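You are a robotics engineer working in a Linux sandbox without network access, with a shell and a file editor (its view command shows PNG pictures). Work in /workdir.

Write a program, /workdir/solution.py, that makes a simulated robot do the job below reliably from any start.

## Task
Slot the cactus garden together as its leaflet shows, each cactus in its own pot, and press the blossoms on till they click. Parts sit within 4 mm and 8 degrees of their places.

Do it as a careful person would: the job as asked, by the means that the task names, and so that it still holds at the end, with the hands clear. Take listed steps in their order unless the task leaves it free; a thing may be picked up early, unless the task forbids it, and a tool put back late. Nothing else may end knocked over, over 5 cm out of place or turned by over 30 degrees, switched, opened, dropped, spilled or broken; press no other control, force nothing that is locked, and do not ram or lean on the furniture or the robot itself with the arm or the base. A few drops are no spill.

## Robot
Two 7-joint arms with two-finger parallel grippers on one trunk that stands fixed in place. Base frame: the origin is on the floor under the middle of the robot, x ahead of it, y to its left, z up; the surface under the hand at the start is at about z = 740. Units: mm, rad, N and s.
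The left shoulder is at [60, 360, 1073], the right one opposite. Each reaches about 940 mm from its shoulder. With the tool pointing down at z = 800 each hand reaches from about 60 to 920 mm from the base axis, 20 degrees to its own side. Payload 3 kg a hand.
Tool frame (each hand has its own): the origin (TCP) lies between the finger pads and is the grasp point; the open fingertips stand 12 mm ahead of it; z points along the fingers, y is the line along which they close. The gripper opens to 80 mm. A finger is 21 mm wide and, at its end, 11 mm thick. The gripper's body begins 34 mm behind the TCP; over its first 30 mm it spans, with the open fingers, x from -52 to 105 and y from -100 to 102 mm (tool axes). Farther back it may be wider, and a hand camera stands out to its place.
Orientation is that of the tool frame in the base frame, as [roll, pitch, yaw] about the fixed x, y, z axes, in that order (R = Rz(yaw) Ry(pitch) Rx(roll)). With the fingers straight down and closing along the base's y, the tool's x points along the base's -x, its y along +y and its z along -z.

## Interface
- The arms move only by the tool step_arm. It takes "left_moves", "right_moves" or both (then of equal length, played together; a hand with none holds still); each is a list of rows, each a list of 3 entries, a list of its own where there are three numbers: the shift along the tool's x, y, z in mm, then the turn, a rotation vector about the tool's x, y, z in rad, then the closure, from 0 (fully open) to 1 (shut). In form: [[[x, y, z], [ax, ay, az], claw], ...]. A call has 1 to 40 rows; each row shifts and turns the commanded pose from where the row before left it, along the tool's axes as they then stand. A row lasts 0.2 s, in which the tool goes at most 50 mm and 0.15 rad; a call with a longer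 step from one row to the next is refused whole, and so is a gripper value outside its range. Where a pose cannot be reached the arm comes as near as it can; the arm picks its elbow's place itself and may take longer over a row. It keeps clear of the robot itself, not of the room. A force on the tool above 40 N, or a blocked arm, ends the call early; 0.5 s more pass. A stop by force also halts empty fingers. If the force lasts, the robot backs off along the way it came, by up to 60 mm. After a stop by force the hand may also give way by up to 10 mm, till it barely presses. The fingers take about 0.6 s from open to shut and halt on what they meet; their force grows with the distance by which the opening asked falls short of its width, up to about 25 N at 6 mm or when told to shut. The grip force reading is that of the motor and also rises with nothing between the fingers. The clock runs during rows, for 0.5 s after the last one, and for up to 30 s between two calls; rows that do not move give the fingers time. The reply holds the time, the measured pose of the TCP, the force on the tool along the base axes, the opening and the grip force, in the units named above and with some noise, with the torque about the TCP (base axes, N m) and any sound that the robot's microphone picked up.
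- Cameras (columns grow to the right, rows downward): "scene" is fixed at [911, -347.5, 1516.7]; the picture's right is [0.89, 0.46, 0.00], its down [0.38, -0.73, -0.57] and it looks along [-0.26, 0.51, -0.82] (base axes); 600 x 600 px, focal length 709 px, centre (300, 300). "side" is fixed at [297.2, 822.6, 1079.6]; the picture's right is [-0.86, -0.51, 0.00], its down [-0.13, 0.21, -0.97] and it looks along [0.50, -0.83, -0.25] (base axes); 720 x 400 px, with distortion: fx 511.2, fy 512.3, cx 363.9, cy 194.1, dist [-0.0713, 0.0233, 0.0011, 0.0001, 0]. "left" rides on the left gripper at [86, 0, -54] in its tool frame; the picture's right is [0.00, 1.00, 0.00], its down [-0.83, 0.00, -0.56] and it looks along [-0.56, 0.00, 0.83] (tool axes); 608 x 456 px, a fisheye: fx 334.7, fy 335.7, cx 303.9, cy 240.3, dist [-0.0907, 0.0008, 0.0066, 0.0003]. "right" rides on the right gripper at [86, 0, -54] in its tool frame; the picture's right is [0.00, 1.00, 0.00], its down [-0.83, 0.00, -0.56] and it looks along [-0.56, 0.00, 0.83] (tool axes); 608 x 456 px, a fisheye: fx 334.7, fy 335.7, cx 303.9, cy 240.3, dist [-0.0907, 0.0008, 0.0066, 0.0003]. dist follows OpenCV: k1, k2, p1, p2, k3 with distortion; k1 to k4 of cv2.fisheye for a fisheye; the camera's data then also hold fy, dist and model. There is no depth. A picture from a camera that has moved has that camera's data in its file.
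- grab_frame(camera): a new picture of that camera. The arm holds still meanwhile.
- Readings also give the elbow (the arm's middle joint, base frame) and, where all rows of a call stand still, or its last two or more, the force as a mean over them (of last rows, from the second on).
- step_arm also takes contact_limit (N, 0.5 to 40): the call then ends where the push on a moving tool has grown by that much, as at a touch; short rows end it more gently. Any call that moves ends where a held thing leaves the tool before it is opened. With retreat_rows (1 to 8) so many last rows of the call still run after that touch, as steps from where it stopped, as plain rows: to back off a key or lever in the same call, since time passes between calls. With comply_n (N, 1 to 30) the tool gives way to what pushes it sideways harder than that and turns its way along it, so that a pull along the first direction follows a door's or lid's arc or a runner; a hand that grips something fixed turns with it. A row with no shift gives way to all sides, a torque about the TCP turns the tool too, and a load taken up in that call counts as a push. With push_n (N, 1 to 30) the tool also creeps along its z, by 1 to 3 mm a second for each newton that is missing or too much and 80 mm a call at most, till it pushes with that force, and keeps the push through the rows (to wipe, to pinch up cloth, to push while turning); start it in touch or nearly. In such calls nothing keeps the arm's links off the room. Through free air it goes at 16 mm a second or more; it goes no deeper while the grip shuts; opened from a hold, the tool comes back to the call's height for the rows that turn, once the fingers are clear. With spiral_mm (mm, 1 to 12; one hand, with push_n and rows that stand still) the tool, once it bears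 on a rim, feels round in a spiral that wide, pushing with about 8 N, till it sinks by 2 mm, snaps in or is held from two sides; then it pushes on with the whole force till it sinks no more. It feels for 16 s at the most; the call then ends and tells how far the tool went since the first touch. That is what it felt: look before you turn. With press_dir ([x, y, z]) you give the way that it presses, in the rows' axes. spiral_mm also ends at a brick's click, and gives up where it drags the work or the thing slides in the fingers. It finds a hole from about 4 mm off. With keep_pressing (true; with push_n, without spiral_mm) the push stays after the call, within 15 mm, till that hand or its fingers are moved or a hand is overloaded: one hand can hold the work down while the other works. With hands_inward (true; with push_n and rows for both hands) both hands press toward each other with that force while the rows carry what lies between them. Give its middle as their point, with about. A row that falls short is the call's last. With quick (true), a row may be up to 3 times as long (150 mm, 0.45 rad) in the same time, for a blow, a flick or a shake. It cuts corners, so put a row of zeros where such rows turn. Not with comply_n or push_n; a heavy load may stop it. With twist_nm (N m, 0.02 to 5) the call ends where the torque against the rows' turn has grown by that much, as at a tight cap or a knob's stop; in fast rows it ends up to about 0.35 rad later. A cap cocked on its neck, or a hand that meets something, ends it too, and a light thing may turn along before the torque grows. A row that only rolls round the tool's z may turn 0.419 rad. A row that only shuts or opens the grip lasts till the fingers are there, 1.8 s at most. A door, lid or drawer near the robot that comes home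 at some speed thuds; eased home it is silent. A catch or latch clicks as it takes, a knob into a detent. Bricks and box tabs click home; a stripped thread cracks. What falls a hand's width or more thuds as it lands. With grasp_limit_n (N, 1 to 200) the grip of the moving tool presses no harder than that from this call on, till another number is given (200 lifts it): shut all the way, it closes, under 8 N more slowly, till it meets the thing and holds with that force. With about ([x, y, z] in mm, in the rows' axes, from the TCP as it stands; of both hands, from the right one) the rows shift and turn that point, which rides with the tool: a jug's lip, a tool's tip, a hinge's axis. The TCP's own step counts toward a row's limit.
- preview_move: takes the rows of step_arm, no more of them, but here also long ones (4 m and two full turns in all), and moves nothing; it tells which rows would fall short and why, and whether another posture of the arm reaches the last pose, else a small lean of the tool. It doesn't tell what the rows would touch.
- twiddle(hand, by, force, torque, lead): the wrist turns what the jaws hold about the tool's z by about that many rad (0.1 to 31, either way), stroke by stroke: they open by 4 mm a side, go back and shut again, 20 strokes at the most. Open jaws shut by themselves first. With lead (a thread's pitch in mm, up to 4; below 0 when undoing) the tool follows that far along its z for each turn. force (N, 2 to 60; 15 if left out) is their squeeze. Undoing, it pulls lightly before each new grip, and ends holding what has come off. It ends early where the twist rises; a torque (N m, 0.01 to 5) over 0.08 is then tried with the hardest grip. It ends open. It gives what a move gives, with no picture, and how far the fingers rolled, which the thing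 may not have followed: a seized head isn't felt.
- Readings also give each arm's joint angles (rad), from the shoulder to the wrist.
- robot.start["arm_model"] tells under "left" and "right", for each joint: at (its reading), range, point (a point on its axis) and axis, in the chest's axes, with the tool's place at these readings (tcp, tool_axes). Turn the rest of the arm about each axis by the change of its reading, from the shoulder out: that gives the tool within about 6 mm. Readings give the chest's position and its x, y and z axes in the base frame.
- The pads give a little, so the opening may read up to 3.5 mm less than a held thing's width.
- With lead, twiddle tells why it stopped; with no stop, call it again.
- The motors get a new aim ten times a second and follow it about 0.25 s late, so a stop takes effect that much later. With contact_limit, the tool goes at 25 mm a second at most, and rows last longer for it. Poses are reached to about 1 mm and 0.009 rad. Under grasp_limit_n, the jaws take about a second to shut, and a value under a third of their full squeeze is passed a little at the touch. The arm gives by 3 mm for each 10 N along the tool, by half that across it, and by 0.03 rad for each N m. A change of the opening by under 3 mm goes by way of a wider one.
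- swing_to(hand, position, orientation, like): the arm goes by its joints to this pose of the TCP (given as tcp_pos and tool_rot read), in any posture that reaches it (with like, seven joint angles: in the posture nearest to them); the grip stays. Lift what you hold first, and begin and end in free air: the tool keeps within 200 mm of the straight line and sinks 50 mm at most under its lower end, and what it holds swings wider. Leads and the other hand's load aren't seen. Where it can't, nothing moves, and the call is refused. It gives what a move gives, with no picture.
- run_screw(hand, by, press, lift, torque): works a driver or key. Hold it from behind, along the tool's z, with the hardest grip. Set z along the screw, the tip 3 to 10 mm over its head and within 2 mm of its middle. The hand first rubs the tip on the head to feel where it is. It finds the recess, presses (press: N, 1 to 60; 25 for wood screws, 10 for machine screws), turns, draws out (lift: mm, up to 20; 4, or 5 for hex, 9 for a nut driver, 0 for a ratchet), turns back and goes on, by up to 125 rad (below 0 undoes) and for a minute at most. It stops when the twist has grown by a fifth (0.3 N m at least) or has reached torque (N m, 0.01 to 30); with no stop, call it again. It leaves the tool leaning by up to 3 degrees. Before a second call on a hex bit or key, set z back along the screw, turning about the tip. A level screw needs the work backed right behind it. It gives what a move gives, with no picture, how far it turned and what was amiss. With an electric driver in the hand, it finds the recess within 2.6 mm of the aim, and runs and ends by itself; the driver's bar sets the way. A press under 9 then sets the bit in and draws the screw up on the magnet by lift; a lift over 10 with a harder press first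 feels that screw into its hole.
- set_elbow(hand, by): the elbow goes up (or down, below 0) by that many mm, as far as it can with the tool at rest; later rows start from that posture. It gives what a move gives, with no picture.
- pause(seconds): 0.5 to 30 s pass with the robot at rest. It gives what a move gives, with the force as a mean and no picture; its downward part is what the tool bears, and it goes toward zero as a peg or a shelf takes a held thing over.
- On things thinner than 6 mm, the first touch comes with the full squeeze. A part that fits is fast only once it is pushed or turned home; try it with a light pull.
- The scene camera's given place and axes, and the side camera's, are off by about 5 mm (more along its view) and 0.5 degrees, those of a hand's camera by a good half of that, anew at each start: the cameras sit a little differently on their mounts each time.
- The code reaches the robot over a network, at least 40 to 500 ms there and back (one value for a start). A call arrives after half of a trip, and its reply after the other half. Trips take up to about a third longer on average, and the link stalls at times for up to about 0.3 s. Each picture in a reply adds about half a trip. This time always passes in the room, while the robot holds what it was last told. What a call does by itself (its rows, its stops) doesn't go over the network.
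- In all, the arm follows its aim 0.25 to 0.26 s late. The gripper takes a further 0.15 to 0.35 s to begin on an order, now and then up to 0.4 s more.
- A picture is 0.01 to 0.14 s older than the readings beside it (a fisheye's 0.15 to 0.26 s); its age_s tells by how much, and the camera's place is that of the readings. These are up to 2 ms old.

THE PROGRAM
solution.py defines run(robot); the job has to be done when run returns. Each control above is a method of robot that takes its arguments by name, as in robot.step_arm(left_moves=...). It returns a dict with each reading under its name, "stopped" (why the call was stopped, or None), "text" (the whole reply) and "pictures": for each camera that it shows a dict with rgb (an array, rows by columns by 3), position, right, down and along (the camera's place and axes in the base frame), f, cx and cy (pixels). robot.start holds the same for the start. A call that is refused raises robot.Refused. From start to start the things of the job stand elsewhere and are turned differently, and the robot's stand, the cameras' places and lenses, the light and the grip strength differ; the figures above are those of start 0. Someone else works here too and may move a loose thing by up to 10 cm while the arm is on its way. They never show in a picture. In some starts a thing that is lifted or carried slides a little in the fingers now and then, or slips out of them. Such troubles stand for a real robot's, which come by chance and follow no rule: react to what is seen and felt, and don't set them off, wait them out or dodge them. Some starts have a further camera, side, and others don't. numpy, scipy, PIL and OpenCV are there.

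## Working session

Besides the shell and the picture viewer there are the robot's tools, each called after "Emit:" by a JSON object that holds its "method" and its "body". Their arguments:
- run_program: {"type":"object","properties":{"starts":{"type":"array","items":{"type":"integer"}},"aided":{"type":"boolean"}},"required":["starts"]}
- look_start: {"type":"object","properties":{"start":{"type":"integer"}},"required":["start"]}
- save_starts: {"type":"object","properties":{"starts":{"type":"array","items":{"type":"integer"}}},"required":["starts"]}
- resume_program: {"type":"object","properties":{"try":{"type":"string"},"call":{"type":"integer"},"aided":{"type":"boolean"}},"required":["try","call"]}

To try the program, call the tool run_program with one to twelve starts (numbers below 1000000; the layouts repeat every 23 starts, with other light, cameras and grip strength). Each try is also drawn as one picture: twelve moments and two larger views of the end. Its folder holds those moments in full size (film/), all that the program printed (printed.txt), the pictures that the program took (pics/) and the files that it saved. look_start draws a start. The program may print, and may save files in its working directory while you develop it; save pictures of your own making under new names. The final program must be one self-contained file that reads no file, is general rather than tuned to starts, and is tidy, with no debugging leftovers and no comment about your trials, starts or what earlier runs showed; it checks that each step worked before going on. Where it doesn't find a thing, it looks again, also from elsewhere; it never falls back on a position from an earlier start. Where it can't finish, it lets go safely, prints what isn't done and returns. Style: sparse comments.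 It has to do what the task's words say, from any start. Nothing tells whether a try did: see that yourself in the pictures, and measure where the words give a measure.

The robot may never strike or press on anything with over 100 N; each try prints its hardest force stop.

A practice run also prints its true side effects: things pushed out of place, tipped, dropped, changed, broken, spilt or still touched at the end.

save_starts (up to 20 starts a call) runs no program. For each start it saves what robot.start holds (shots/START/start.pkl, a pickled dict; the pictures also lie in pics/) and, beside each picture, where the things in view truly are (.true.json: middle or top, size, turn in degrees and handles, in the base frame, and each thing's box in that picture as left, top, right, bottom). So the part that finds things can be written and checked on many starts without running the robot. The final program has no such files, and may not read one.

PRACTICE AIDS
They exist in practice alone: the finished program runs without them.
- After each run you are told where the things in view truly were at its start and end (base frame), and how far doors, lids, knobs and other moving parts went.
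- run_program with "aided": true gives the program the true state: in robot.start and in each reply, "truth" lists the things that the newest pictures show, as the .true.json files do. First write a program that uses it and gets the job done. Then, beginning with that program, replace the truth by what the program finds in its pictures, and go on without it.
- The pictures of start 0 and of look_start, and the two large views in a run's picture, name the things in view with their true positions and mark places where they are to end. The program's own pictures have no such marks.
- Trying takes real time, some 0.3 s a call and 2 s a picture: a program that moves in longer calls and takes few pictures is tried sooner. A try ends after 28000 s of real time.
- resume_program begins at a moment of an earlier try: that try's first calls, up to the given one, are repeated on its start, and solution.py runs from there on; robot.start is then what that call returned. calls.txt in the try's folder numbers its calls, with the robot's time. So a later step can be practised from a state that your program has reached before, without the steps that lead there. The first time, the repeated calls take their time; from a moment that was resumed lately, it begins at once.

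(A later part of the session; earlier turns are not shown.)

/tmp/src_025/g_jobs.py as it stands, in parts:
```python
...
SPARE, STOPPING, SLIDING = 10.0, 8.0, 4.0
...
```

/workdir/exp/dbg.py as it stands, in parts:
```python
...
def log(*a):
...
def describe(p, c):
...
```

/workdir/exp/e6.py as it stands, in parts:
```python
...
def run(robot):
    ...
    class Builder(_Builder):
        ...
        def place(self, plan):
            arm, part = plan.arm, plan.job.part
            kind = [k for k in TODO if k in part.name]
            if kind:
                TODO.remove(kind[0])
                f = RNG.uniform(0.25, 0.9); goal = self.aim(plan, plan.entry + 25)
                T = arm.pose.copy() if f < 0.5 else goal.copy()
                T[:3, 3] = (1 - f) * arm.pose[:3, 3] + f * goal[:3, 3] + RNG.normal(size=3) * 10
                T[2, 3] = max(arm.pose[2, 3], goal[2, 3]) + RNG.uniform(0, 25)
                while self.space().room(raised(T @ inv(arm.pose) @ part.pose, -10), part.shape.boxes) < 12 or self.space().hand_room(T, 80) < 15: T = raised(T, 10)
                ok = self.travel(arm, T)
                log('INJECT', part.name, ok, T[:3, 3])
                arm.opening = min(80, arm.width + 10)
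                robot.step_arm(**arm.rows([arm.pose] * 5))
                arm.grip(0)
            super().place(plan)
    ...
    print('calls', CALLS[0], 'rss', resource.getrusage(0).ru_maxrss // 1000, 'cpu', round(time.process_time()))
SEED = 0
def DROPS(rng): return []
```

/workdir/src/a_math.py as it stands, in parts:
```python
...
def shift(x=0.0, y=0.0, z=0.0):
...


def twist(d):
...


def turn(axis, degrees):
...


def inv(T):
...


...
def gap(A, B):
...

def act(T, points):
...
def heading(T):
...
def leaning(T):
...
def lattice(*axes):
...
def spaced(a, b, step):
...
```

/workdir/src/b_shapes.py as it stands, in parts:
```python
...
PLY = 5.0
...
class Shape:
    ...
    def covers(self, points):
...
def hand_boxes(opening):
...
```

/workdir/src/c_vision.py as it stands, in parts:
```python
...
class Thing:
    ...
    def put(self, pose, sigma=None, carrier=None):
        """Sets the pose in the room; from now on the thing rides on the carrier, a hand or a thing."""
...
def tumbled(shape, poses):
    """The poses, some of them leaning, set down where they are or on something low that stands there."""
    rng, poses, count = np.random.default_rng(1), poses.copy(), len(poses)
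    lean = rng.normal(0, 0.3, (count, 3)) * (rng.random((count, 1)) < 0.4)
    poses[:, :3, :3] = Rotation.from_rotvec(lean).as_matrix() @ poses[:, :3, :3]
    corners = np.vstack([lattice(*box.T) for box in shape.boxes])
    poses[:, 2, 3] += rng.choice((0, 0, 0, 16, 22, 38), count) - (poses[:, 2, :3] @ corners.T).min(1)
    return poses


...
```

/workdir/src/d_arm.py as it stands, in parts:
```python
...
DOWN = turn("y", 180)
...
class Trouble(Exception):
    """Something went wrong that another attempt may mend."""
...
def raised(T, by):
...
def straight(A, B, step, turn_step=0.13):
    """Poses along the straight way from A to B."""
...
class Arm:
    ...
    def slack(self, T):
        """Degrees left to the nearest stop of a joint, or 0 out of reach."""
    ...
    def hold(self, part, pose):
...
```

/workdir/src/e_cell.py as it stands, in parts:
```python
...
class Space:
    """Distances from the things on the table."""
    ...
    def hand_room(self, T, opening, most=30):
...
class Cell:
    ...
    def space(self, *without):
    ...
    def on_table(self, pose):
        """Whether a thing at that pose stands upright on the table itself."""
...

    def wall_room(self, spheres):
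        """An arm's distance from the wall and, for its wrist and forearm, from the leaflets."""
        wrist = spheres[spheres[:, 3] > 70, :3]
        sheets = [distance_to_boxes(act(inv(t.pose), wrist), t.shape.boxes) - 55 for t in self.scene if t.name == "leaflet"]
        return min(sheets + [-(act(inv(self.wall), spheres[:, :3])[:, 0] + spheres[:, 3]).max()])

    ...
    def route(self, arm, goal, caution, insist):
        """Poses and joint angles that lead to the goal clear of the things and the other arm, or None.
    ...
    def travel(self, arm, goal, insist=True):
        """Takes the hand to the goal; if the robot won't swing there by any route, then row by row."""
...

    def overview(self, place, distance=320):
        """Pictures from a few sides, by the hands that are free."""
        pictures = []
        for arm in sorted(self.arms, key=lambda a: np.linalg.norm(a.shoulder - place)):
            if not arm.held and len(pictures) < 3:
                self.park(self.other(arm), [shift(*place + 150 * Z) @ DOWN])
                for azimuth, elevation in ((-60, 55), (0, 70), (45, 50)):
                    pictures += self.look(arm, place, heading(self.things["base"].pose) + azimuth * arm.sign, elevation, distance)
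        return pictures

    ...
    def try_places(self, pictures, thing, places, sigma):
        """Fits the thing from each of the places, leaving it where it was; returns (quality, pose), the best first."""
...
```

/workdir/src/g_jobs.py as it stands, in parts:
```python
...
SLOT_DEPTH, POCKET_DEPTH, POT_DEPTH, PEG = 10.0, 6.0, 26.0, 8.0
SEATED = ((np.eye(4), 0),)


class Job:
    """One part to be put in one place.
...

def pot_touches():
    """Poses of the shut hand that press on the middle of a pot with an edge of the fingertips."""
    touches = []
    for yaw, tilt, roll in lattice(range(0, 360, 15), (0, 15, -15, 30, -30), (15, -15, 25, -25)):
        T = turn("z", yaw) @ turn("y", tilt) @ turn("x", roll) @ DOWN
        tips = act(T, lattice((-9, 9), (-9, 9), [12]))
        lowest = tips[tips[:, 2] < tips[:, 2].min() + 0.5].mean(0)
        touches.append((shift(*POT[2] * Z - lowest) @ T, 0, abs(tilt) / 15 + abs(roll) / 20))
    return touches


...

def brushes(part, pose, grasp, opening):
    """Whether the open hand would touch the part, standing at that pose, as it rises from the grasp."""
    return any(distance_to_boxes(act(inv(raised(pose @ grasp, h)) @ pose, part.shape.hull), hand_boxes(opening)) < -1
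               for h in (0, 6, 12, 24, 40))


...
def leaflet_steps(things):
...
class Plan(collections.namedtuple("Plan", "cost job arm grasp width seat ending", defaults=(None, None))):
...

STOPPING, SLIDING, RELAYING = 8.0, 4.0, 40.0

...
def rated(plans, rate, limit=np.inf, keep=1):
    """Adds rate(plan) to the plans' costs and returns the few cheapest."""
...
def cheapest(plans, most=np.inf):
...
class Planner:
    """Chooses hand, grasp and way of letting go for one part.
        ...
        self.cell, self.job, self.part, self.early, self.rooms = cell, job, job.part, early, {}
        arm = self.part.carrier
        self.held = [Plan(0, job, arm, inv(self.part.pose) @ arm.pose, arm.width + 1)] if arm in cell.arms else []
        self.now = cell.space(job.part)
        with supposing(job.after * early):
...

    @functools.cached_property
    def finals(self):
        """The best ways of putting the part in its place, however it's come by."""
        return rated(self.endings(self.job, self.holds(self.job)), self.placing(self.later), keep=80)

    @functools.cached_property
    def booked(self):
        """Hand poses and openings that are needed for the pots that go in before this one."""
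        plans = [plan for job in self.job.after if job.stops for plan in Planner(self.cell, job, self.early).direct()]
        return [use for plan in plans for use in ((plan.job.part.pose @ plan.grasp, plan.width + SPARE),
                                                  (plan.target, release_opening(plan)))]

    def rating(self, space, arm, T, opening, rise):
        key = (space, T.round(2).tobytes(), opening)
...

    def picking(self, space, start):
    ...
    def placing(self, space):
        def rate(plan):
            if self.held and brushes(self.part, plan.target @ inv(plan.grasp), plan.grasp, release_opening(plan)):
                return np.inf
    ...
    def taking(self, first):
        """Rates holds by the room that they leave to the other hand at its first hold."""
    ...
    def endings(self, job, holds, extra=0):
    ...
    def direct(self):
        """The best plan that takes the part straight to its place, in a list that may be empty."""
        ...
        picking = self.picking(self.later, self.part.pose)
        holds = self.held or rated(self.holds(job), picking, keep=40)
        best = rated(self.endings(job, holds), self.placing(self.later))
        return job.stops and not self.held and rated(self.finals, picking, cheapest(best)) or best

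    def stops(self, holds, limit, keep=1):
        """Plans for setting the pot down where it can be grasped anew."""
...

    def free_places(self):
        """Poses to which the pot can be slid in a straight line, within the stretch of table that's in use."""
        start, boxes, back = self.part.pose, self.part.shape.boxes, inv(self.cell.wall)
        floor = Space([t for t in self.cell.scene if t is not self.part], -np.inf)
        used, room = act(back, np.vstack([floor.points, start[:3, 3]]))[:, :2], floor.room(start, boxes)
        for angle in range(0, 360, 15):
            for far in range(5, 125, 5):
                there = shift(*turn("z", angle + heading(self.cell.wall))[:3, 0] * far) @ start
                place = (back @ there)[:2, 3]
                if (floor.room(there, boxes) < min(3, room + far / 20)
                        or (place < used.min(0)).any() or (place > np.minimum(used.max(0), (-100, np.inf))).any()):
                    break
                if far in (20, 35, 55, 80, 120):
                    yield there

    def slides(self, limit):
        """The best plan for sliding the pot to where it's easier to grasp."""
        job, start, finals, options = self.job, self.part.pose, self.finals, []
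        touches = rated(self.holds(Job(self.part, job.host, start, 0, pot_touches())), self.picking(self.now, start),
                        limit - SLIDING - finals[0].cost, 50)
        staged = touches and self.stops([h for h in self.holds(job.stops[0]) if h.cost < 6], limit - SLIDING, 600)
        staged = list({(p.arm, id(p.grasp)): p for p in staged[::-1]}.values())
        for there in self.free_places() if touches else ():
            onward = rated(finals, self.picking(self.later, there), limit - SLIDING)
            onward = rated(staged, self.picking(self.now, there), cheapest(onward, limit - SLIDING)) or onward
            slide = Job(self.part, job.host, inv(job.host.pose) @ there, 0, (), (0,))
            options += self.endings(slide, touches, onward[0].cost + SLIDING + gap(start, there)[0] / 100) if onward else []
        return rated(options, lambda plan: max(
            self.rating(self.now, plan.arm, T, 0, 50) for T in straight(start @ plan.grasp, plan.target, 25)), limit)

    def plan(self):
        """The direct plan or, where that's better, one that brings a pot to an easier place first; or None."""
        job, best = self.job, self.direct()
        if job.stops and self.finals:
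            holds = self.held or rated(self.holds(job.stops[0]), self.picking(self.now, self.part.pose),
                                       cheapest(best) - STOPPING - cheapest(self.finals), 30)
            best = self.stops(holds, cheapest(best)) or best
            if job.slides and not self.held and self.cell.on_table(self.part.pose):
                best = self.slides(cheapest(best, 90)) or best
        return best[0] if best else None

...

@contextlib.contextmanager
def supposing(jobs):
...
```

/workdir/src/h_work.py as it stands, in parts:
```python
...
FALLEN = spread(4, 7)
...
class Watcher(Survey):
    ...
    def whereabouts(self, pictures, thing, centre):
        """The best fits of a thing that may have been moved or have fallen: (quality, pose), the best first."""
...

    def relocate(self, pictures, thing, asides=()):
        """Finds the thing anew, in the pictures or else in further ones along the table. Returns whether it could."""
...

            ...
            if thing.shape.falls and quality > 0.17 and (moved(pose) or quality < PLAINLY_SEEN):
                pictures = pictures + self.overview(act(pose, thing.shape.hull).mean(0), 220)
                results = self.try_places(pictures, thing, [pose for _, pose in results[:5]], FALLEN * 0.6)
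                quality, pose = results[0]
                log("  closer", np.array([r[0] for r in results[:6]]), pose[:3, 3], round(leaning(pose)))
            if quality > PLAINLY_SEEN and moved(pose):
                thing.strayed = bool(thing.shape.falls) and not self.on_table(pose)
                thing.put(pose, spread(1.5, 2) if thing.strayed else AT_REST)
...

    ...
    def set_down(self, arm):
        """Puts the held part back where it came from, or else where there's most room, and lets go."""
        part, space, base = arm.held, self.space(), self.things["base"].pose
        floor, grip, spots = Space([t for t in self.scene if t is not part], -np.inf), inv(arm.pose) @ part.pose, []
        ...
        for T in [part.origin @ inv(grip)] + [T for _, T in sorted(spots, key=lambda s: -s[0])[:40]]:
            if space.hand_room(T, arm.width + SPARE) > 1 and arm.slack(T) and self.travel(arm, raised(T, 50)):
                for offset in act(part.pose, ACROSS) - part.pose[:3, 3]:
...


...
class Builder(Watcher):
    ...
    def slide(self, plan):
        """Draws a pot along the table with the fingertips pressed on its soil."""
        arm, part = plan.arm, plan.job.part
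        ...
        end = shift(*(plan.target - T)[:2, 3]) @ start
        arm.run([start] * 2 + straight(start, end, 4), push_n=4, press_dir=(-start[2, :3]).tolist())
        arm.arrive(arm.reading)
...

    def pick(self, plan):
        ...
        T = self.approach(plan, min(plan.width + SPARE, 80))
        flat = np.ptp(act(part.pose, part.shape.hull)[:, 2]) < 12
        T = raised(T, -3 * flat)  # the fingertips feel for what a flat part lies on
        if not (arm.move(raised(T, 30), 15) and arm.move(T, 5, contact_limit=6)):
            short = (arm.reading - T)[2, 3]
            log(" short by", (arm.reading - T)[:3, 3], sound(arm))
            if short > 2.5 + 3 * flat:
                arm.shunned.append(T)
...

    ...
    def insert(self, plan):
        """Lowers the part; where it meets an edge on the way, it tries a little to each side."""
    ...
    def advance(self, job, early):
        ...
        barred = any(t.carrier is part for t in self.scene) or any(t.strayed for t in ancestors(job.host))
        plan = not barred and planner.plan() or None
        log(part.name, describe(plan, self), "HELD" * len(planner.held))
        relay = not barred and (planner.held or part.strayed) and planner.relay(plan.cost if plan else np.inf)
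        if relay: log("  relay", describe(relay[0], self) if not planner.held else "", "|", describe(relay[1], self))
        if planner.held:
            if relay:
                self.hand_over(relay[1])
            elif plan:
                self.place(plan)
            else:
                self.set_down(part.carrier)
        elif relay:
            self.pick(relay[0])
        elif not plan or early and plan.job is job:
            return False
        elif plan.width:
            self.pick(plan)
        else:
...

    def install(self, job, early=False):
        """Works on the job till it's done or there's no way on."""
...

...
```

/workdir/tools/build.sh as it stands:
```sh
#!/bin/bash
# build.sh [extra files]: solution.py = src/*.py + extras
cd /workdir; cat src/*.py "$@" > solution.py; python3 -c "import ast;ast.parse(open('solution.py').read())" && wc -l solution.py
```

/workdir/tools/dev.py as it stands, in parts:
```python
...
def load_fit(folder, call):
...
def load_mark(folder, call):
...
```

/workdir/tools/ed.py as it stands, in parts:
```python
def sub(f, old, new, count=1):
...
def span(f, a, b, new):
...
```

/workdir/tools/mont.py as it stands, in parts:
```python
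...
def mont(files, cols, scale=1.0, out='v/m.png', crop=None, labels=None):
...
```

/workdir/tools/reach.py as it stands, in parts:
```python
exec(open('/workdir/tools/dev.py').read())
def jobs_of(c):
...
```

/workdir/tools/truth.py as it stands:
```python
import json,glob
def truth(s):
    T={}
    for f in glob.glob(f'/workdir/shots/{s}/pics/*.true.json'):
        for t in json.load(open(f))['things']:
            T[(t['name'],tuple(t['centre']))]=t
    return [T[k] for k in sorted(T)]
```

View /workdir/v/a.png

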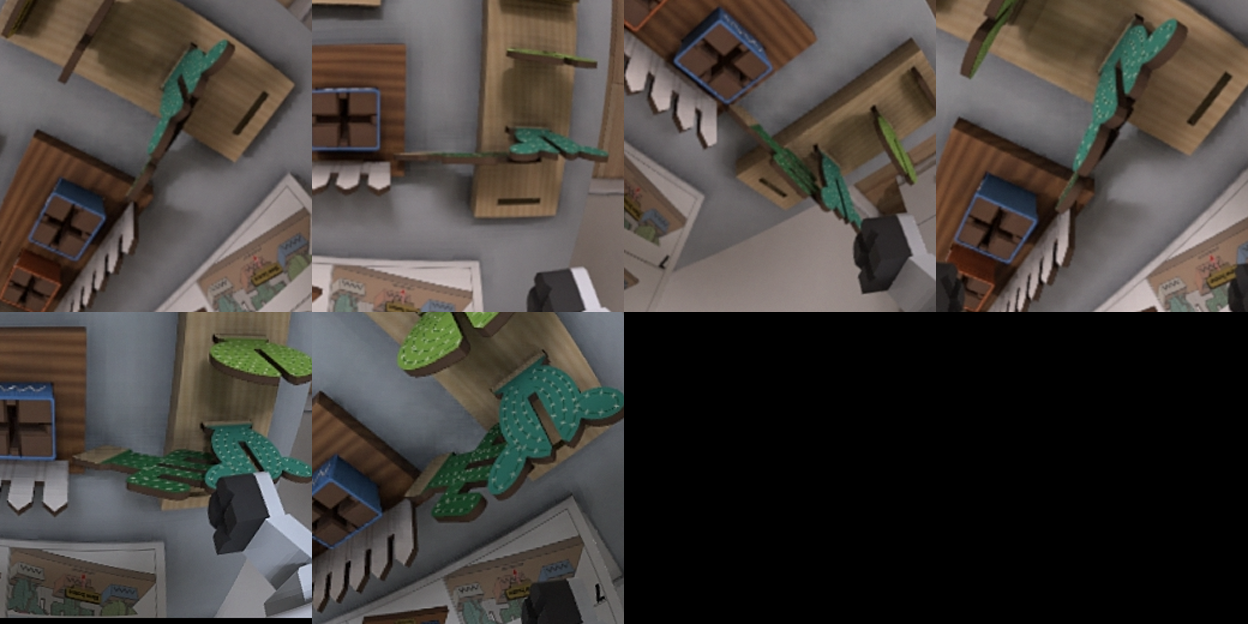

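```bash
cd /workdir && cp -r src /tmp/src_032 && mkdir -p bak && cp -r src bak/src_032 && cat > /tmp/e.py <<'E'
import sys; sys.path.insert(0,'/workdir/tools')
from ed import *
g='/workdir/src/g_jobs.py'
span(g, 'def pot_touches():', 'def brushes(', '''def lies_flat(part):
    return np.ptp(act(part.pose, part.shape.hull)[:, 2]) < 12


def touches(part):
    """Poses of the shut hand that press on the part from above; on a pot, with an edge of the fingertips."""
    shape, pose, poses = part.shape, part.pose, []
    if shape.guise:
        spots = [np.r_[act(pose, shape.height / 2 * Z)[:2], act(pose, shape.hull)[:, 2].max()]]
    else:
        spots = act(pose, shape.hull[(shape.covers(shape.hull) > 3) & (shape.hull[:, 0] * pose[2, 0] > 0.8 * PLY / 2)])
        spots = np.random.default_rng(0).permutation(spots)[:30]
    rolls = (15, -15, 25, -25) if part.name.endswith("pot") else (0, 10, -10, 20, -20)
    for yaw, tilt, roll in lattice(range(0, 360, 15), (0, 15, -15, 30, -30), rolls):
        T = turn("z", yaw + heading(pose)) @ turn("y", tilt) @ turn("x", roll) @ DOWN
        tips = act(T, FINGERTIPS)
        lowest = tips[tips[:, 2] < tips[:, 2].min() + 0.5].mean(0)
        poses += [(inv(pose) @ shift(*spot - lowest) @ T, 0, abs(tilt) / 15 + abs(roll) / 20) for spot in spots]
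    return poses


def pinches(part):
    """Ways of pinching a part from above, however it lies. At a flat one they end level with its upper face."""
    shape, flat, grasps = part.shape, lies_flat(part), []
    frames = [turn("x", 90), turn("x", -90)] + [turn("z", a) for a in range(0, 360, shape.guise or 90)]
    for frame, angle in itertools.product(frames, range(0, 360, 10)):
        frame = frame @ turn("y", angle)
        slant = leaning(part.pose @ frame @ DOWN)
        hull = act(inv(frame), shape.hull)
        for x in spaced(hull[:, 0].min() + 5, hull[:, 0].max() - 5, 6) if slant < (35 if flat else 66) else ():
            band = hull[np.abs(hull[:, 0] - x) < 10.5]
            for depth in (20,) if flat else (3.5, 8, 13, 20):
                tips = band[:, 2].min() + depth
                gripped = band[band[:, 2] < tips]
                sides = gripped[:, 1].min(), gripped[:, 1].max()
                small, large = sorted((gripped[np.abs(gripped[:, 1] - side) < 1.2][:, ::2] for side in sides), key=len)
                touch, width = np.ptp(large, axis=0), sides[1] - sides[0]
                opposed = (np.abs(small.mean(0) - large.mean(0)) < touch / 2 + 2).all()
                if opposed and touch.max() > 5 and 0.8 * shape.size.min() < width < 73:
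                    lever = abs(x - hull[:, 0].mean()) + abs(np.mean(sides) - hull[:, 1].mean())
                    cost = slant / 8 + 50 / touch.max() + 20 / depth + lever / 20 + abs(large[:, 0].mean() - x) / 2
                    grasp = frame @ shift(x, np.mean(sides), tips - 12)
                    if flat:
                        above = act(part.pose @ frame, large.mean(0) @ [X, Z] + np.mean(sides) * Y)[2] + PLY / 2
                        grasp = grasp @ shift(z=(above - act(part.pose @ grasp, FINGERTIPS)[:, 2].min()) / (part.pose @ grasp)[2, 2])
                    grasps.append((grasp, width, cost + slant / 5 * flat))
    return grasps


''')
sub(g, 'SEATED = ((np.eye(4), 0),)\n', 'SEATED = ((np.eye(4), 0),)\nFINGERTIPS = lattice((-9, 9), (-9, 9), [12])\n')
sub(g, 'STOPPING, SLIDING, RELAYING = 8.0, 4.0, 40.0', 'STOPPING, SLIDING, PINCHING, RELAYING = 8.0, 4.0, 10.0, 30.0')
sub(g, '''    def rating(self, space''', '''    @functools.cached_property
    def pinches(self):
        """All the holds on a part that has fallen."""
        grasps = pinches(self.part) if self.part.strayed and not self.held else ()
        return [Plan(cost + PINCHING, None, arm, grasp, width) for arm in self.cell.arms for grasp, width, cost in grasps]

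    @functools.cached_property
    def makeshifts(self):
        """The present hold, or the holds that can be had on a fallen part where it lies."""
        return self.held or rated(self.pinches, self.picking(self.now, self.part.pose), keep=500)

    def rating(self, space''')
sub(g, 'if self.held and brushes(', 'if (self.held or self.part.strayed) and brushes(')
sub(g, '''        holds = self.held or rated(self.holds(job), picking, keep=40)
''', '''        holds = self.held or rated(self.holds(job), picking, keep=40) + self.makeshifts
''')
span(g, '    def free_places(self):', '@contextlib.contextmanager', '''    def free_places(self):
        """Poses to which the part can be slid in a straight line, within the stretch of table that's in use."""
        part, start, boxes = self.part, self.part.pose, self.part.shape.boxes
        bottom = act(start, part.shape.hull)[:, 2].min()
        floor = Space([t for t in self.cell.scene if t is not part and act(t.pose, t.shape.hull)[:, 2].max() > bottom + 5], -np.inf)
        room, in_use = floor.room(start, boxes), self.cell.stretch()
        for angle in range(0, 360, 5 if part.strayed else 15):
            for far in range(5, 225 if part.strayed else 125, 5):
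                there = shift(*turn("z", angle + heading(self.cell.wall))[:3, 0] * far) @ start
                if floor.room(there, boxes) < min(3, room + far / 20) or not in_use(act(there, boxes.mean((0, 1)))):
                    break
                if far in (20, 35, 55, 80, 120) and angle % 15 == 0 or far in (100, 140, 180, 220) and part.strayed:
                    yield there

    def slides(self, limit):
        """The best plan for sliding the part to where it's easier to grasp."""
        job, start, options = self.job, self.part.pose, []
        finals = self.finals if not self.part.strayed else [
            hold._replace(cost=hold.cost + RELAYING) for hold in sorted(self.pinches, key=lambda p: p.cost)[:300]]
        presses = rated(self.holds(Job(self.part, job.host, start, 0, touches(self.part))), self.picking(self.now, start),
                        limit - SLIDING - cheapest(finals), 50) if cheapest(finals) + SLIDING < limit else []
        staged = self.stops([h for h in self.holds(job.stops[0]) if h.cost < 6], limit - SLIDING, 600) if presses and job.stops else []
        staged = list({(p.arm, id(p.grasp)): p for p in staged[::-1]}.values())
        for there in self.free_places() if presses else ():
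            onward = rated(finals, self.picking(self.later, there), limit - SLIDING)
            onward = rated(staged, self.picking(self.now, there), cheapest(onward, limit - SLIDING)) or onward
            slide = Job(self.part, job.host, inv(job.host.pose) @ there, 0, (), (0,))
            options += self.endings(slide, presses, onward[0].cost + SLIDING + gap(start, there)[0] / 100) if onward else []
        return rated(options, lambda plan: max(
            self.rating(self.now, plan.arm, T, 0, 50) for T in straight(start @ plan.grasp, plan.target, 25)), limit)

    def relay(self, limit):
        """The next plan for one hand to hold the part anyhow and for the other to take it over, in a list."""
        job, limit, best = self.job, limit - RELAYING, []
        if cheapest(self.makeshifts) >= limit:
            return []
        seconds = rated(self.endings(job, self.holds(job)), self.placing(self.later), limit, 200) * self.ready
        if job.stops:
            seconds += self.stops([h for h in self.holds(job.stops[0]) if h.cost < 4], limit, 200)
        seconds = list({(p.arm, id(p.grasp)): p for p in sorted(seconds, key=lambda p: -p.cost)}.values())
        for first in self.makeshifts:
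            for second in rated(seconds, self.taking(first), limit - first.cost):
                limit = first.cost + second.cost
                best = [(second if self.held else first)._replace(cost=limit + RELAYING)]
        return best

    def plan(self):
        """The direct plan or, where that's better, one that first brings the part into an easier place or hold; or None."""
        job, part, best = self.job, self.part, self.direct()
        if job.stops and self.finals:
            holds = self.held or rated(self.holds(job.stops[0]), self.picking(self.now, part.pose),
                                       cheapest(best) - STOPPING - cheapest(self.finals), 30) + self.makeshifts
            best = self.stops(holds, cheapest(best)) or best
        best = self.relay(cheapest(best)) or best
        if job.slides and not self.held and (part.strayed or job.stops):
            best = self.slides(cheapest(best, 150 if part.strayed else 90)) or best
            best = best or self.makeshifts * bool(self.finals)
        return best[0] if best else None


''')
e='/workdir/src/e_cell.py'
sub(e, '''    def wall_room(self''', '''    def stretch(self):
        """A test for whether a point lies over the stretch of table that the things stand on."""
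        back = inv(self.wall)
        used = act(back, self.space().points)[:, :2]
        low, high = used.min(0), np.minimum(used.max(0), (-100, np.inf))
        return lambda point: ((low < act(back, point)[:2]) & (act(back, point)[:2] < high)).all()

    def wall_room(self''')
sub(e, '''    def overview(self, place, distance=320):''', '''    def overview(self, place, distance=320, directions=((-60, 55), (0, 70), (45, 50))):''')
sub(e, 'in ((-60, 55), (0, 70), (45, 50)):', 'in directions:')
v='/workdir/src/c_vision.py'
sub(v, '''    lean = rng.normal(0, 0.3, (count, 3)) * (rng.random((count, 1)) < 0.4)
''', '''    lean = rng.normal(size=(count, 3)) * rng.choice((0, 0, 0, 0.3, 0.3, 0.8), (count, 1))
''')
h='/workdir/src/h_work.py'
sub(h, 'self.overview(act(pose, thing.shape.hull).mean(0), 220)\n                results = self.try_places(pictures, thing, [pose for _, pose in results[:5]], FALLEN * 0.6)',
 'self.overview(act(pose, thing.shape.hull).mean(0), 220, ((-90, 55), (-15, 35), (10, 80), (70, 45)))\n                results += self.whereabouts(pictures, thing, pose[:3, 3]) if quality < 0.4 else []\n                results = self.try_places(pictures, thing, [pose for _, pose in sorted(results, key=lambda r: -r[0])[:8]], FALLEN * 0.6)')
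sub(h, 'thing.strayed = bool(thing.shape.falls) and not self.on_table(pose)', 'thing.strayed = bool(thing.shape.falls) and not (thing.name.endswith("pot") and self.on_table(pose))')
span(h, '        part, space, base = arm.held, self.space()', '            if space.hand_room(T, arm.width + SPARE) > 1', '''        part, space, base, in_use = arm.held, self.space(), self.things["base"].pose, self.stretch()
        floor, grip, spots = Space([t for t in self.scene if t is not part], -np.inf), inv(arm.pose) @ part.pose, []
        hand = part.origin @ inv(grip)
        hand = shift(*-hand[:3, 3]) @ hand if leaning(hand @ DOWN) < 45 else DOWN
        lowest = min(act(hand @ grip, part.shape.hull)[:, 2].min(), -14)
        for x, y, angle in lattice(range(-90, 121, 30), range(-300, 301, 30), range(0, 360, 45)):
            T = base @ shift(x, y, -lowest) @ turn("z", angle) @ hand
            if in_use(act(T @ grip, part.shape.hull).mean(0)):
                spots.append((floor.room(T @ grip, part.shape.boxes, 20) + floor.hand_room(raised(T, 20), 80, 60) / 3, T))
        for T in [part.origin @ inv(grip)] * (not part.strayed) + [T for _, T in sorted(spots, key=lambda s: -s[0])[:60]]:
''')
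sub(h, '"""Draws a pot along the table with the fingertips pressed on its soil."""', '"""Draws the part along the table with the fingertips pressed on it."""')
sub(h, 'straight(start, end, 4), push_n=4', 'straight(start, end, 6 if part.strayed else 4), push_n=4')
sub(h, '''        flat = np.ptp(act(part.pose, part.shape.hull)[:, 2]) < 12
        T = raised(T, -3 * flat)  # the fingertips feel for what a flat part lies on
''', '''        flat = lies_flat(part)
        T = raised(T, -9 * flat)  # the fingertips feel for what a flat part lies on
''')
sub(h, 'short > 2.5 + 3 * flat', 'short > 2.5 + 4 * flat')
span(h, '        plan = not barred and planner.plan() or None', '    def install(', '''        plan = not barred and planner.plan() or None
        log(part.name, describe(plan, self), "HELD" * len(planner.held))
        if planner.held and not plan:
            job.slides = max(job.slides - 1, 0)
            self.set_down(part.carrier)
        elif planner.held:
            (self.place if plan.arm is part.carrier else self.hand_over)(plan)
        elif not plan or early and plan.job is job:
            return False
        elif plan.width:
            self.pick(part, plan)
        else:
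            job.slides -= 1
            self.slide(plan)
        return True

''')
E
python3 /tmp/e.py; cat tools/ed.py; grep -n 'plan.target\|plan.job' src/h_work.py | head -50
```

```text
def sub(f, old, new, count=1):
    f='/workdir/'+f; s=open(f).read()
    assert s.count(old)>=1, ('missing', old)
    assert count!=1 or s.count(old)==1, ('many', old)
    open(f,'w').write(s.replace(old,new))
def span(f, a, b, new):
    f='/workdir/'+f; s=open(f).read()
    i=s.index(a); j=s.index(b,i+1) if b else len(s)
    open(f,'w').write(s[:i]+new+s[j:])
200:        arm, part, pictures = plan.arm, plan.job.part, []
210:        self.park(self.other(arm), [T, raised(T, 100), plan.target])
225:        arm, part = plan.arm, plan.job.part
233:        end = shift(*(plan.target - T)[:2, 3]) @ start
243:        arm, part = plan.arm, plan.job.part
296:        taker, giver, part = plan.arm, self.other(plan.arm), plan.job.part
306:        planner = Planner(self, plan.job)
311:            taker.shunned.append(plan.target)
322:                taker.shunned.append(plan.target)
333:        self.park(giver, [plan.target])
338:        job, attitude = plan.job, plan.ending if lead is None else lead
342:        job, arm, observer = plan.job, plan.arm, self.other(plan.arm)
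345:            self.park(observer, [plan.target])
347:                arm.shunned.append(plan.target)
354:                self.park(observer, [plan.target])
359:        arm.shunned.append(plan.target)
364:        job, arm, observer = plan.job, plan.arm, self.other(plan.arm)
376:                    self.park(observer, [plan.target])
378:                    arm.shunned.append(plan.target)
385:        job, arm = plan.job, plan.arm
407:        job, arm, part = plan.job, plan.arm, plan.job.part
468:        elif not plan or early and plan.job is job:Traceback (most recent call last):
  File "/tmp/e.py", line 4, in <module>
    span(g, 'def pot_touches():', 'def brushes(', '''def lies_flat(part):
    ~~~~^^^^^^^^^^^^^^^^^^^^^^^^^^^^^^^^^^^^^^^^^^^^^^^^^^^^^^^^^^^^^^^^^
        return np.ptp(act(part.pose, part.shape.hull)[:, 2]) < 12
        ^^^^^^^^^^^^^^^^^^^^^^^^^^^^^^^^^^^^^^^^^^^^^^^^^^^^^^^^^
    ...<46 lines>...
    
    
    ''')
    ^^^^
  File "/workdir/tools/ed.py", line 7, in span
    f='/workdir/'+f; s=open(f).read()
                       ~~~~^^^
FileNotFoundError: [Errno 2] No such file or directory: '/workdir//workdir/src/g_jobs.py'
```

```bash
cd /workdir && python3 - <<'E'
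s=open('/tmp/e.py').read().replace("'/workdir/src/","'src/").replace('self.pick(part, plan)','self.pick(plan)')
s=s.replace('''        return [Plan(cost + PINCHING, None, arm, grasp, width) for arm in self.cell.arms for grasp, width, cost in grasps]
''','''        lying = Job(self.part, self.job.host, inv(self.job.host.pose) @ self.part.pose, 0, grasps, (0,))
        return self.endings(lying, self.holds(lying), PINCHING)
''')
open('/tmp/e.py','w').write(s)
E
python3 /tmp/e.py && export OMP_NUM_THREADS=1 OPENBLAS_NUM_THREADS=1 && cat > tools/reach.py <<'E'
exec(open('/workdir/tools/dev.py').read())
def jobs_of(c):
    return {j.part.name: j for js in leaflet_steps(c.things) for j in js}
for folder, call, name in (('032_start25', 610, 'blossom 0'), ('032_start27', 486, 'pegged tall'), ('032_start29', 402, 'pegged tall'), ('032_start31', 420, 'pegged round'), ('032_start31', 420, 'pegged tall')):
    c, s = load_mark(folder, call); job = jobs_of(c)[name]; part = job.part
    P = Planner(c, job); t0 = time.time()
    p = P.plan()
    print('==', folder, name, len(P.pinches), len(P.makeshifts), describe(p, c), p and p.job is job, round(time.time() - t0))
E
python3 tools/reach.py
```

```text
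== 032_start25 blossom 0 3260 0 NONE None 7
== 032_start27 pegged tall 494 3 r w67 t0 y18 e0/0 r4,4 s15,15 c24 @[  21 -162]/-163 False 29
== 032_start29 pegged tall 494 0 NONE None 25
== 032_start31 pegged round 324 0 NONE None 20
== 032_start31 pegged tall 4338 429 r w5 t19 y-177 e0/12 r13,12 s27,57 c17 True 5
```

```bash
cd /workdir && export OMP_NUM_THREADS=1 OPENBLAS_NUM_THREADS=1 && grep blossom runs/032_start25/moves.txt | grep -E '\[66' | tail -3; sed -n 286p runs/032_start25/log.txt; ls runs/032_start25/fit_05* | tr '\n' ' '; grep -n 'trouble t' runs/032_start25/log.txt | tail -1; cat > /tmp/t.py <<'E'
exec(open('/workdir/tools/dev.py').read())
c, s = load_mark('032_start25', 610)
job = {j.part.name: j for js in leaflet_steps(c.things) for j in js}['blossom 0']; part=job.part
P = Planner(c, job); B=c.things['base'].pose
mid=act(part.pose,7*Z); print(act(inv(B),mid))
for tilt in range(30,80,5):
    row=[]
    for yaw in (-20,-10,0,10,20):
      best=-99
      for flip in (0,180):
        for back in (0,3,6):
          T=shift(*mid)@turn('z',heading(B)+yaw)@turn('y',-tilt)@turn('z',flip)@DOWN@shift(z=-3-back)
          r=P.now.hand_room(T,35)
          if r>best: best=r; sl=[round(a.slack(T)) for a in c.arms]; f=(flip,back)
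      row.append('%5.1f%s%s'%(best,f,sl))
    print(tilt,*row)
E
python3 /tmp/t.py
```

```text
591 pink blossom [664.0, -254.0, 794.0] yaw -21.0 tilt 0
592 pink blossom [665.0, -254.0, 819.0] yaw -21.0 tilt 0
594 pink blossom [665.0, -255.0, 891.0] yaw -21.0 tilt 0
blossom 0 [-0.1 -1.5  0.6] lean 165 true 180 at [665.0, 3.0, 763.0]
runs/032_start25/fit_0501.pkl runs/032_start25/fit_0505.pkl runs/032_start25/fit_0513.pkl runs/032_start25/fit_0518.pkl runs/032_start25/fit_0521.pkl runs/032_start25/fit_0549.pkl runs/032_start25/fit_0552.pkl runs/032_start25/fit_0555.pkl runs/032_start25/fit_0567.pkl runs/032_start25/fit_0571.pkl runs/032_start25/fit_0579.pkl runs/032_start25/fit_0583.pkl runs/032_start25/fit_0586.pkl runs/032_start25/fit_0598.pkl 283:#532 trouble t=980 cpu=200
[-40.66  -0.37  22.77]
30 -19.6(0, 6)[28, 30]  -9.3(0, 6)[31, 30]  -8.4(0, 6)[31, 31] -11.4(0, 3)[30, 31] -21.8(0, 0)[30, 28]
35 -15.6(0, 6)[21, 30]  -5.5(0, 6)[25, 30]  -3.1(0, 6)[31, 30]  -6.6(0, 0)[30, 25] -17.9(0, 0)[30, 21]
40 -13.3(0, 6)[14, 30]  -4.1(0, 6)[19, 31]  -4.1(0, 6)[26, 26]  -4.1(0, 6)[31, 18] -14.0(0, 3)[30, 14]
45 -10.0(180, 6)[31, 50]  -6.3(180, 6)[44, 51]  -5.6(180, 6)[52, 52]  -6.1(180, 6)[51, 43]  -9.0(180, 3)[49, 31]
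50  -6.7(180, 6)[19, 48]  -0.8(180, 6)[34, 51]  -0.6(180, 3)[51, 51]  -0.7(180, 6)[51, 33]  -4.5(180, 0)[47, 19]
55  -4.0(180, 6)[12, 48]  -4.2(180, 6)[28, 51]  -4.1(180, 3)[46, 45]  -4.0(180, 3)[50, 27]  -3.9(180, 6)[48, 11]
60  -8.6(180, 6)[6, 48]  -8.7(180, 3)[23, 49]  -9.0(180, 6)[41, 40]  -8.7(180, 6)[49, 22]  -8.0(180, 6)[48, 5]
65 -11.5(180, 0)[3, 47] -11.5(180, 0)[21, 48] -11.3(180, 6)[38, 37] -11.4(180, 0)[48, 20] -11.0(180, 0)[47, 2]
70 -14.6(180, 6)[5, 46] -14.5(180, 6)[20, 47] -14.2(180, 6)[35, 34] -14.7(180, 6)[48, 19] -14.8(180, 6)[46, 4]
75 -22.5(180, 6)[9, 44] -22.5(180, 6)[21, 46] -21.5(180, 6)[35, 33] -22.7(180, 6)[46, 20] -22.7(180, 6)[44, 8]
```

```bash
cd /workdir && export OMP_NUM_THREADS=1 OPENBLAS_NUM_THREADS=1 && cat > /tmp/t.py <<'E'
exec(open('/workdir/tools/dev.py').read())
c, s = load_mark('032_start25', 610)
job = {j.part.name: j for js in leaflet_steps(c.things) for j in js}['blossom 0']; part=job.part
P = Planner(c, job); B=c.things['base'].pose
mid=act(part.pose,7*Z); print(act(inv(B),mid), act(inv(B), c.things['fence block'].pose[:3,3]))
for tilt in range(30,80,5):
    row=[]
    for flip in (0,180):
      for du in (0,-3,-6):
          T=turn('z',heading(B))@turn('y',-tilt)@turn('z',flip)@DOWN
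          tips=act(T,lattice((-10.5,10.5),(0,),[12])); low=tips[tips[:,2].argmin()]
          T=shift(*np.r_[mid[:2],756+2]+du*B[:3,0]-low)@T
          rooms={t.name:Space([t],-np.inf).hand_room(T,35) for t in c.scene if t is not part}
          rooms['table']=Space([c.things['other kit']],c.table).hand_room(T,35)
          rooms.pop('base')
          k=min(rooms,key=rooms.get)
          row.append('%5.1f %-12s'%(rooms[k],k))
    print(tilt,*row)
E
python3 /tmp/t.py
```

```text
[-40.66  -0.37  22.77] [-105.58  -33.94    0.73]
30 -11.4 pegged tall  -11.4 pegged tall   -9.3 pegged tall  -17.5 blossom 1    -17.8 pegged tall  -17.8 pegged tall 
35  -8.2 pegged tall   -6.1 pegged tall   -4.4 pegged tall  -17.8 pegged tall  -16.3 blossom 1    -17.6 blossom 1   
40  -2.8 pegged tall   -0.9 pegged tall   -0.7 table        -16.7 blossom 1    -14.3 blossom 1    -12.2 blossom 1   
45 -10.6 table        -10.6 table        -10.6 table         -9.5 blossom 1     -7.4 blossom 1     -5.3 blossom 1   
50 -20.3 table        -20.3 table        -20.4 table         -0.0 blossom 1      2.3 blossom 1      4.6 blossom 1   
55 -29.8 table        -29.8 table        -29.8 table          0.5 fence block    0.1 fence block   -0.5 fence block 
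60 -38.8 table        -38.9 table        -38.9 table         -3.7 fence block   -5.1 fence block   -3.7 fence block 
65 -47.5 table        -47.5 table        -47.5 table         -9.5 fence block   -9.2 fence block   -9.0 fence block 
70 -55.6 table        -55.7 table        -55.7 table        -10.0 fence block   -9.0 fence block   -8.0 fence block 
75 -63.2 table        -63.3 table        -63.3 table        -16.3 fence block  -15.6 fence block  -14.6 fence block 
```

```bash
cd /workdir && cat > /tmp/e.py <<'E'
import sys; sys.path.insert(0,'/workdir/tools')
from ed import *
g='src/g_jobs.py'
sub(g, '''    shape, flat, grasps = part.shape, lies_flat(part), []
    frames = [turn("x", 90), turn("x", -90)] + [turn("z", a) for a in range(0, 360, shape.guise or 90)]
    for frame, angle in itertools.product(frames, range(0, 360, 10)):
''', '''    shape, flat, small, grasps = part.shape, lies_flat(part), part.shape.size.max() < 30, []
    frames = [turn("x", 90), turn("x", -90)] + [turn("z", a) for a in range(0, 360, 15 if small else 90)]
    for frame, angle in itertools.product(frames, np.arange(0, 360, 7.5 if small else 10)):
''')
sub(g, '''                small, large = sorted((gripped''', '''                less, more = sorted((gripped''')
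sub(g, '''np.ptp(large, axis=0), sides[1] - sides[0]
                opposed = (np.abs(small.mean(0) - large.mean(0)) < touch / 2 + 2).all()''', '''np.ptp(more, axis=0), sides[1] - sides[0]
                opposed = (np.abs(less.mean(0) - more.mean(0)) < touch / 2 + (7 if small else 2)).all()''')
sub(g, 'abs(large[:, 0].mean() - x)', 'abs((less if small else more)[:, 0].mean() + more[:, 0].mean() - 2 * x) / 2')
sub(g, 'large.mean(0) @ [X, Z]', 'more.mean(0) @ [X, Z]')
sub(g, 'for depth in (20,) if flat else (3.5, 8, 13, 20):', 'for depth in (20,) if flat else (8, 11, 14, 17, 20) if small else (3.5, 8, 13, 20):')
h='src/h_work.py'
sub(h, '''                log("  closer",''', '''                quality, pose = max((quality, pose), self.try_level(pictures, thing, pose), key=lambda r: r[0])
                log("  closer",''')
sub(h, '''    def relocate(self''', '''    def try_level(self, pictures, thing, pose):
        """The fit of a fallen thing with its steepest axis set upright, as it would lie on something level."""
        axis, middle = np.abs(pose[2, :3]).argmax(), act(pose, thing.shape.height / 2 * Z)
        righting = Rotation.align_vectors([Z * pose[2, axis]], [pose[:3, axis]])[0].as_rotvec()
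        level = shift(*middle) @ twist(np.r_[0, 0, 0, righting]) @ shift(*-middle) @ pose
        quality, level = self.try_places(pictures, thing, [level], np.r_[3, 3, 3, 0.005 + 0.07 * np.eye(3)[axis]])[0]
        return 1.1 * quality, level

    def relocate(self''')
sub(h, '''        flat = lies_flat(part)
''', '''        flat = lies_flat(part)
        if self.space(part).hand_room(T, arm.opening) < -0.5:
            raise Trouble("the %s stands closer to something than was thought" % part.name)
''')
x='exp/e6.py'
sub(x, '''                ok = self.travel(arm, T)
''', '''                if ROOMY:
                    sp, base, in_use, spots = self.space(), self.things['base'].pose, self.stretch(), []
                    for x, y in lattice(range(-60, 121, 15), range(-300, 301, 15)):
                        U = base @ shift(x, y, 30)
                        if in_use(U[:3, 3]): spots.append((Space([t for t in self.scene if t is not part and act(t.pose, t.shape.hull)[:, 2].max() > 775], -np.inf).room(U, np.array([[(0, 0, 0), (0, 0, 60.)]]), 110) + RNG.uniform(0, 15), U))
                    for _, U in sorted(spots, key=lambda s: -s[0])[:60]:
                        T = shift(*U[:2, 3] - arm.pose[:2, 3]) @ arm.pose @ turn('x', RNG.normal() * 15) @ turn('y', RNG.normal() * 15)
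                        T[2, 3] = 780
                        while sp.room(raised(T @ inv(arm.pose) @ part.pose, -10), part.shape.boxes) < 20 or sp.hand_room(T, 80) < 20: T = raised(T, 10)
                        if arm.slack(T) > 10 and self.route(arm, T, 0, True): break
                ok = self.travel(arm, T)
''')
sub(x, 'SEED = 0', 'SEED = ROOMY = 0')
E
python3 /tmp/e.py && export OMP_NUM_THREADS=1 OPENBLAS_NUM_THREADS=1 && cat > /tmp/t.py <<'E'
exec(open('/workdir/tools/dev.py').read())
import glob
for folder, call, name in (('032_start25', 549, 'blossom 0'), ('032_start27', 409, 'pegged tall')):
    c, pics = load_fit(folder, call); job = {j.part.name: j for js in leaflet_steps(c.things) for j in js}[name]; part = job.part
    print(c.try_places(pics, part, [part.pose], FALLEN*0.6)[0][0], leaning(part.pose))
    q, T = c.try_level(pics, part, part.pose); print(q, leaning(T), act(T, part.shape.height/2*Z)); part.put(T)
    P = Planner(c, job); t0 = time.time()
    p = P.plan()
    print('==', folder, name, len(P.pinches), len(P.makeshifts), describe(p, c), p and p.job is job, round(time.time() - t0))
E
ls runs/032_start27/fit_04* | head -3; python3 /tmp/t.py
```

```text
runs/032_start27/fit_0409.pkl
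runs/032_start27/fit_0412.pkl
runs/032_start27/fit_0415.pkl
0.336459526212069 165.0096102129012
0.3920929507973439 179.99282070929007 [664.84   2.11 763.84]
== 032_start25 blossom 0 14046 14 r w21 t52 y-171 e0/0 r4,4 s33,33 c74 @[-87  41]/-20 False 13
0.47163885918699894 99.36454002216065
0.6051466253717893 89.90001473813527 [ 786.05 -166.41  741.92]
== 032_start27 pegged tall 494 1 r w67 t0 y18 e0/0 r0,0 s13,13 c217 @[  20 -163]/-163 False 25
```

```bash
cd /workdir && export OMP_NUM_THREADS=1 OPENBLAS_NUM_THREADS=1 && cat > tools/top.py <<'E'
def top(c, part=None, hands=(), marks=(), k=1.6):
    B = inv(c.things['base'].pose); im = np.full((int(420*k), int(800*k), 3), 255, np.uint8)
    def px(p): q = act(B, p); return np.c_[(400 - q[:, 1]) * k, (230 - q[:, 0]) * k].astype(int)
    for t in c.scene:
        pts = act(t.pose, t.shape.hull); pts = pts[pts[:, 2] < 890]; pts = pts[np.argsort(pts[:, 2])]
        for (x, y), z in zip(px(pts), pts[:, 2]):
            cv2.circle(im, (int(x), int(y)), 1, (0, 0, 255) if t is part else (180, 180, 180) if z < 770 else (0, 140, 0) if z < 820 else (255, 100, 0), -1)
    for T, w in hands:
        for b in hand_boxes(w): cv2.polylines(im, [cv2.convexHull(px(act(T, lattice(*b.T))))], True, (200, 0, 200))
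    for m in marks: cv2.circle(im, tuple(int(a) for a in px(m[None])[0]), 3, (0, 0, 0), -1)
    return im
E
cat > /tmp/t.py <<'E'
exec(open('/workdir/tools/dev.py').read()); exec(open('/workdir/tools/top.py').read())
ims=[]
for folder, call, name in (('032_start27', 486, 'pegged tall'),('032_start31', 420, 'pegged round')):
    c, s = load_mark(folder, call); job = {j.part.name: j for js in leaflet_steps(c.things) for j in js}[name]; part = job.part
    P = Planner(c, job)
    fp=list(P.free_places()); print(len(fp))
    ims.append(top(c, part, [(part.pose@p.grasp,p.width+10) for p in P.makeshifts[:1]], [act(T,part.shape.boxes.mean((0,1))) for T in fp+[part.pose]],1.3))
mont(ims,1,1,'/workdir/v/a.png')
E
python3 /tmp/t.py
```

```text
18
8
```

View /workdir/v/a.png

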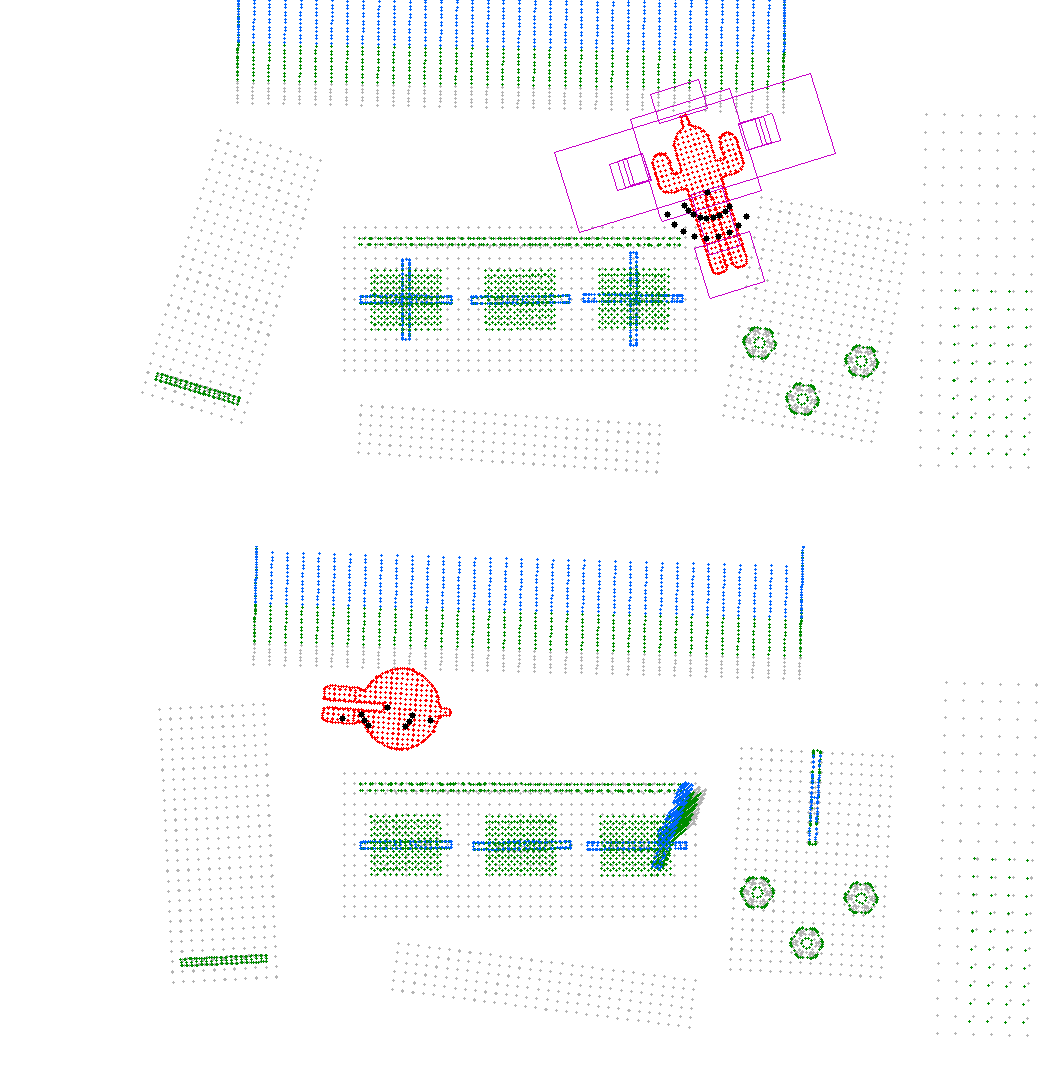

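```bash
cd /workdir && cat > /tmp/e.py <<'E'
import sys; sys.path.insert(0,'/workdir/tools')
from ed import *
g='src/g_jobs.py'
sub(g, '''        part, start, boxes = self.part, self.part.pose, self.part.shape.boxes
        bottom = act(start, part.shape.hull)[:, 2].min()
''', '''        part, start, hull = self.part, self.part.pose, self.part.shape.hull
        layers = [hull[np.abs(hull[:, 2] - z) < 6] for z in np.arange(4, part.shape.height, 8)]
        boxes, bottom = np.array([(layer.min(0), layer.max(0)) for layer in layers]), act(start, hull)[:, 2].min()
''')
E
python3 /tmp/e.py && export OMP_NUM_THREADS=1 OPENBLAS_NUM_THREADS=1 && python3 tools/reach.py && cat > exp/e7.py <<'E'
SEED, ROOMY = 0, 1
def DROPS(rng): return ['pot', 'broad', 'broad', 'pegged', 'blossom', 'blossom', 'sign']
E
tools/build.sh exp/dbg.py exp/e6.py exp/e7.py
```

```text
== 032_start25 blossom 0 14196 0 NONE None 19
== 032_start27 pegged tall 494 3 r w67 t0 y18 e0/0 r4,4 s15,15 c24 @[  21 -162]/-163 False 24
== 032_start29 pegged tall 494 0 NONE None 26
== 032_start31 pegged round 324 0 NONE None 22
== 032_start31 pegged tall 4338 429 r w5 t19 y-177 e0/12 r13,12 s27,57 c17 True 5
2437 solution.py
```

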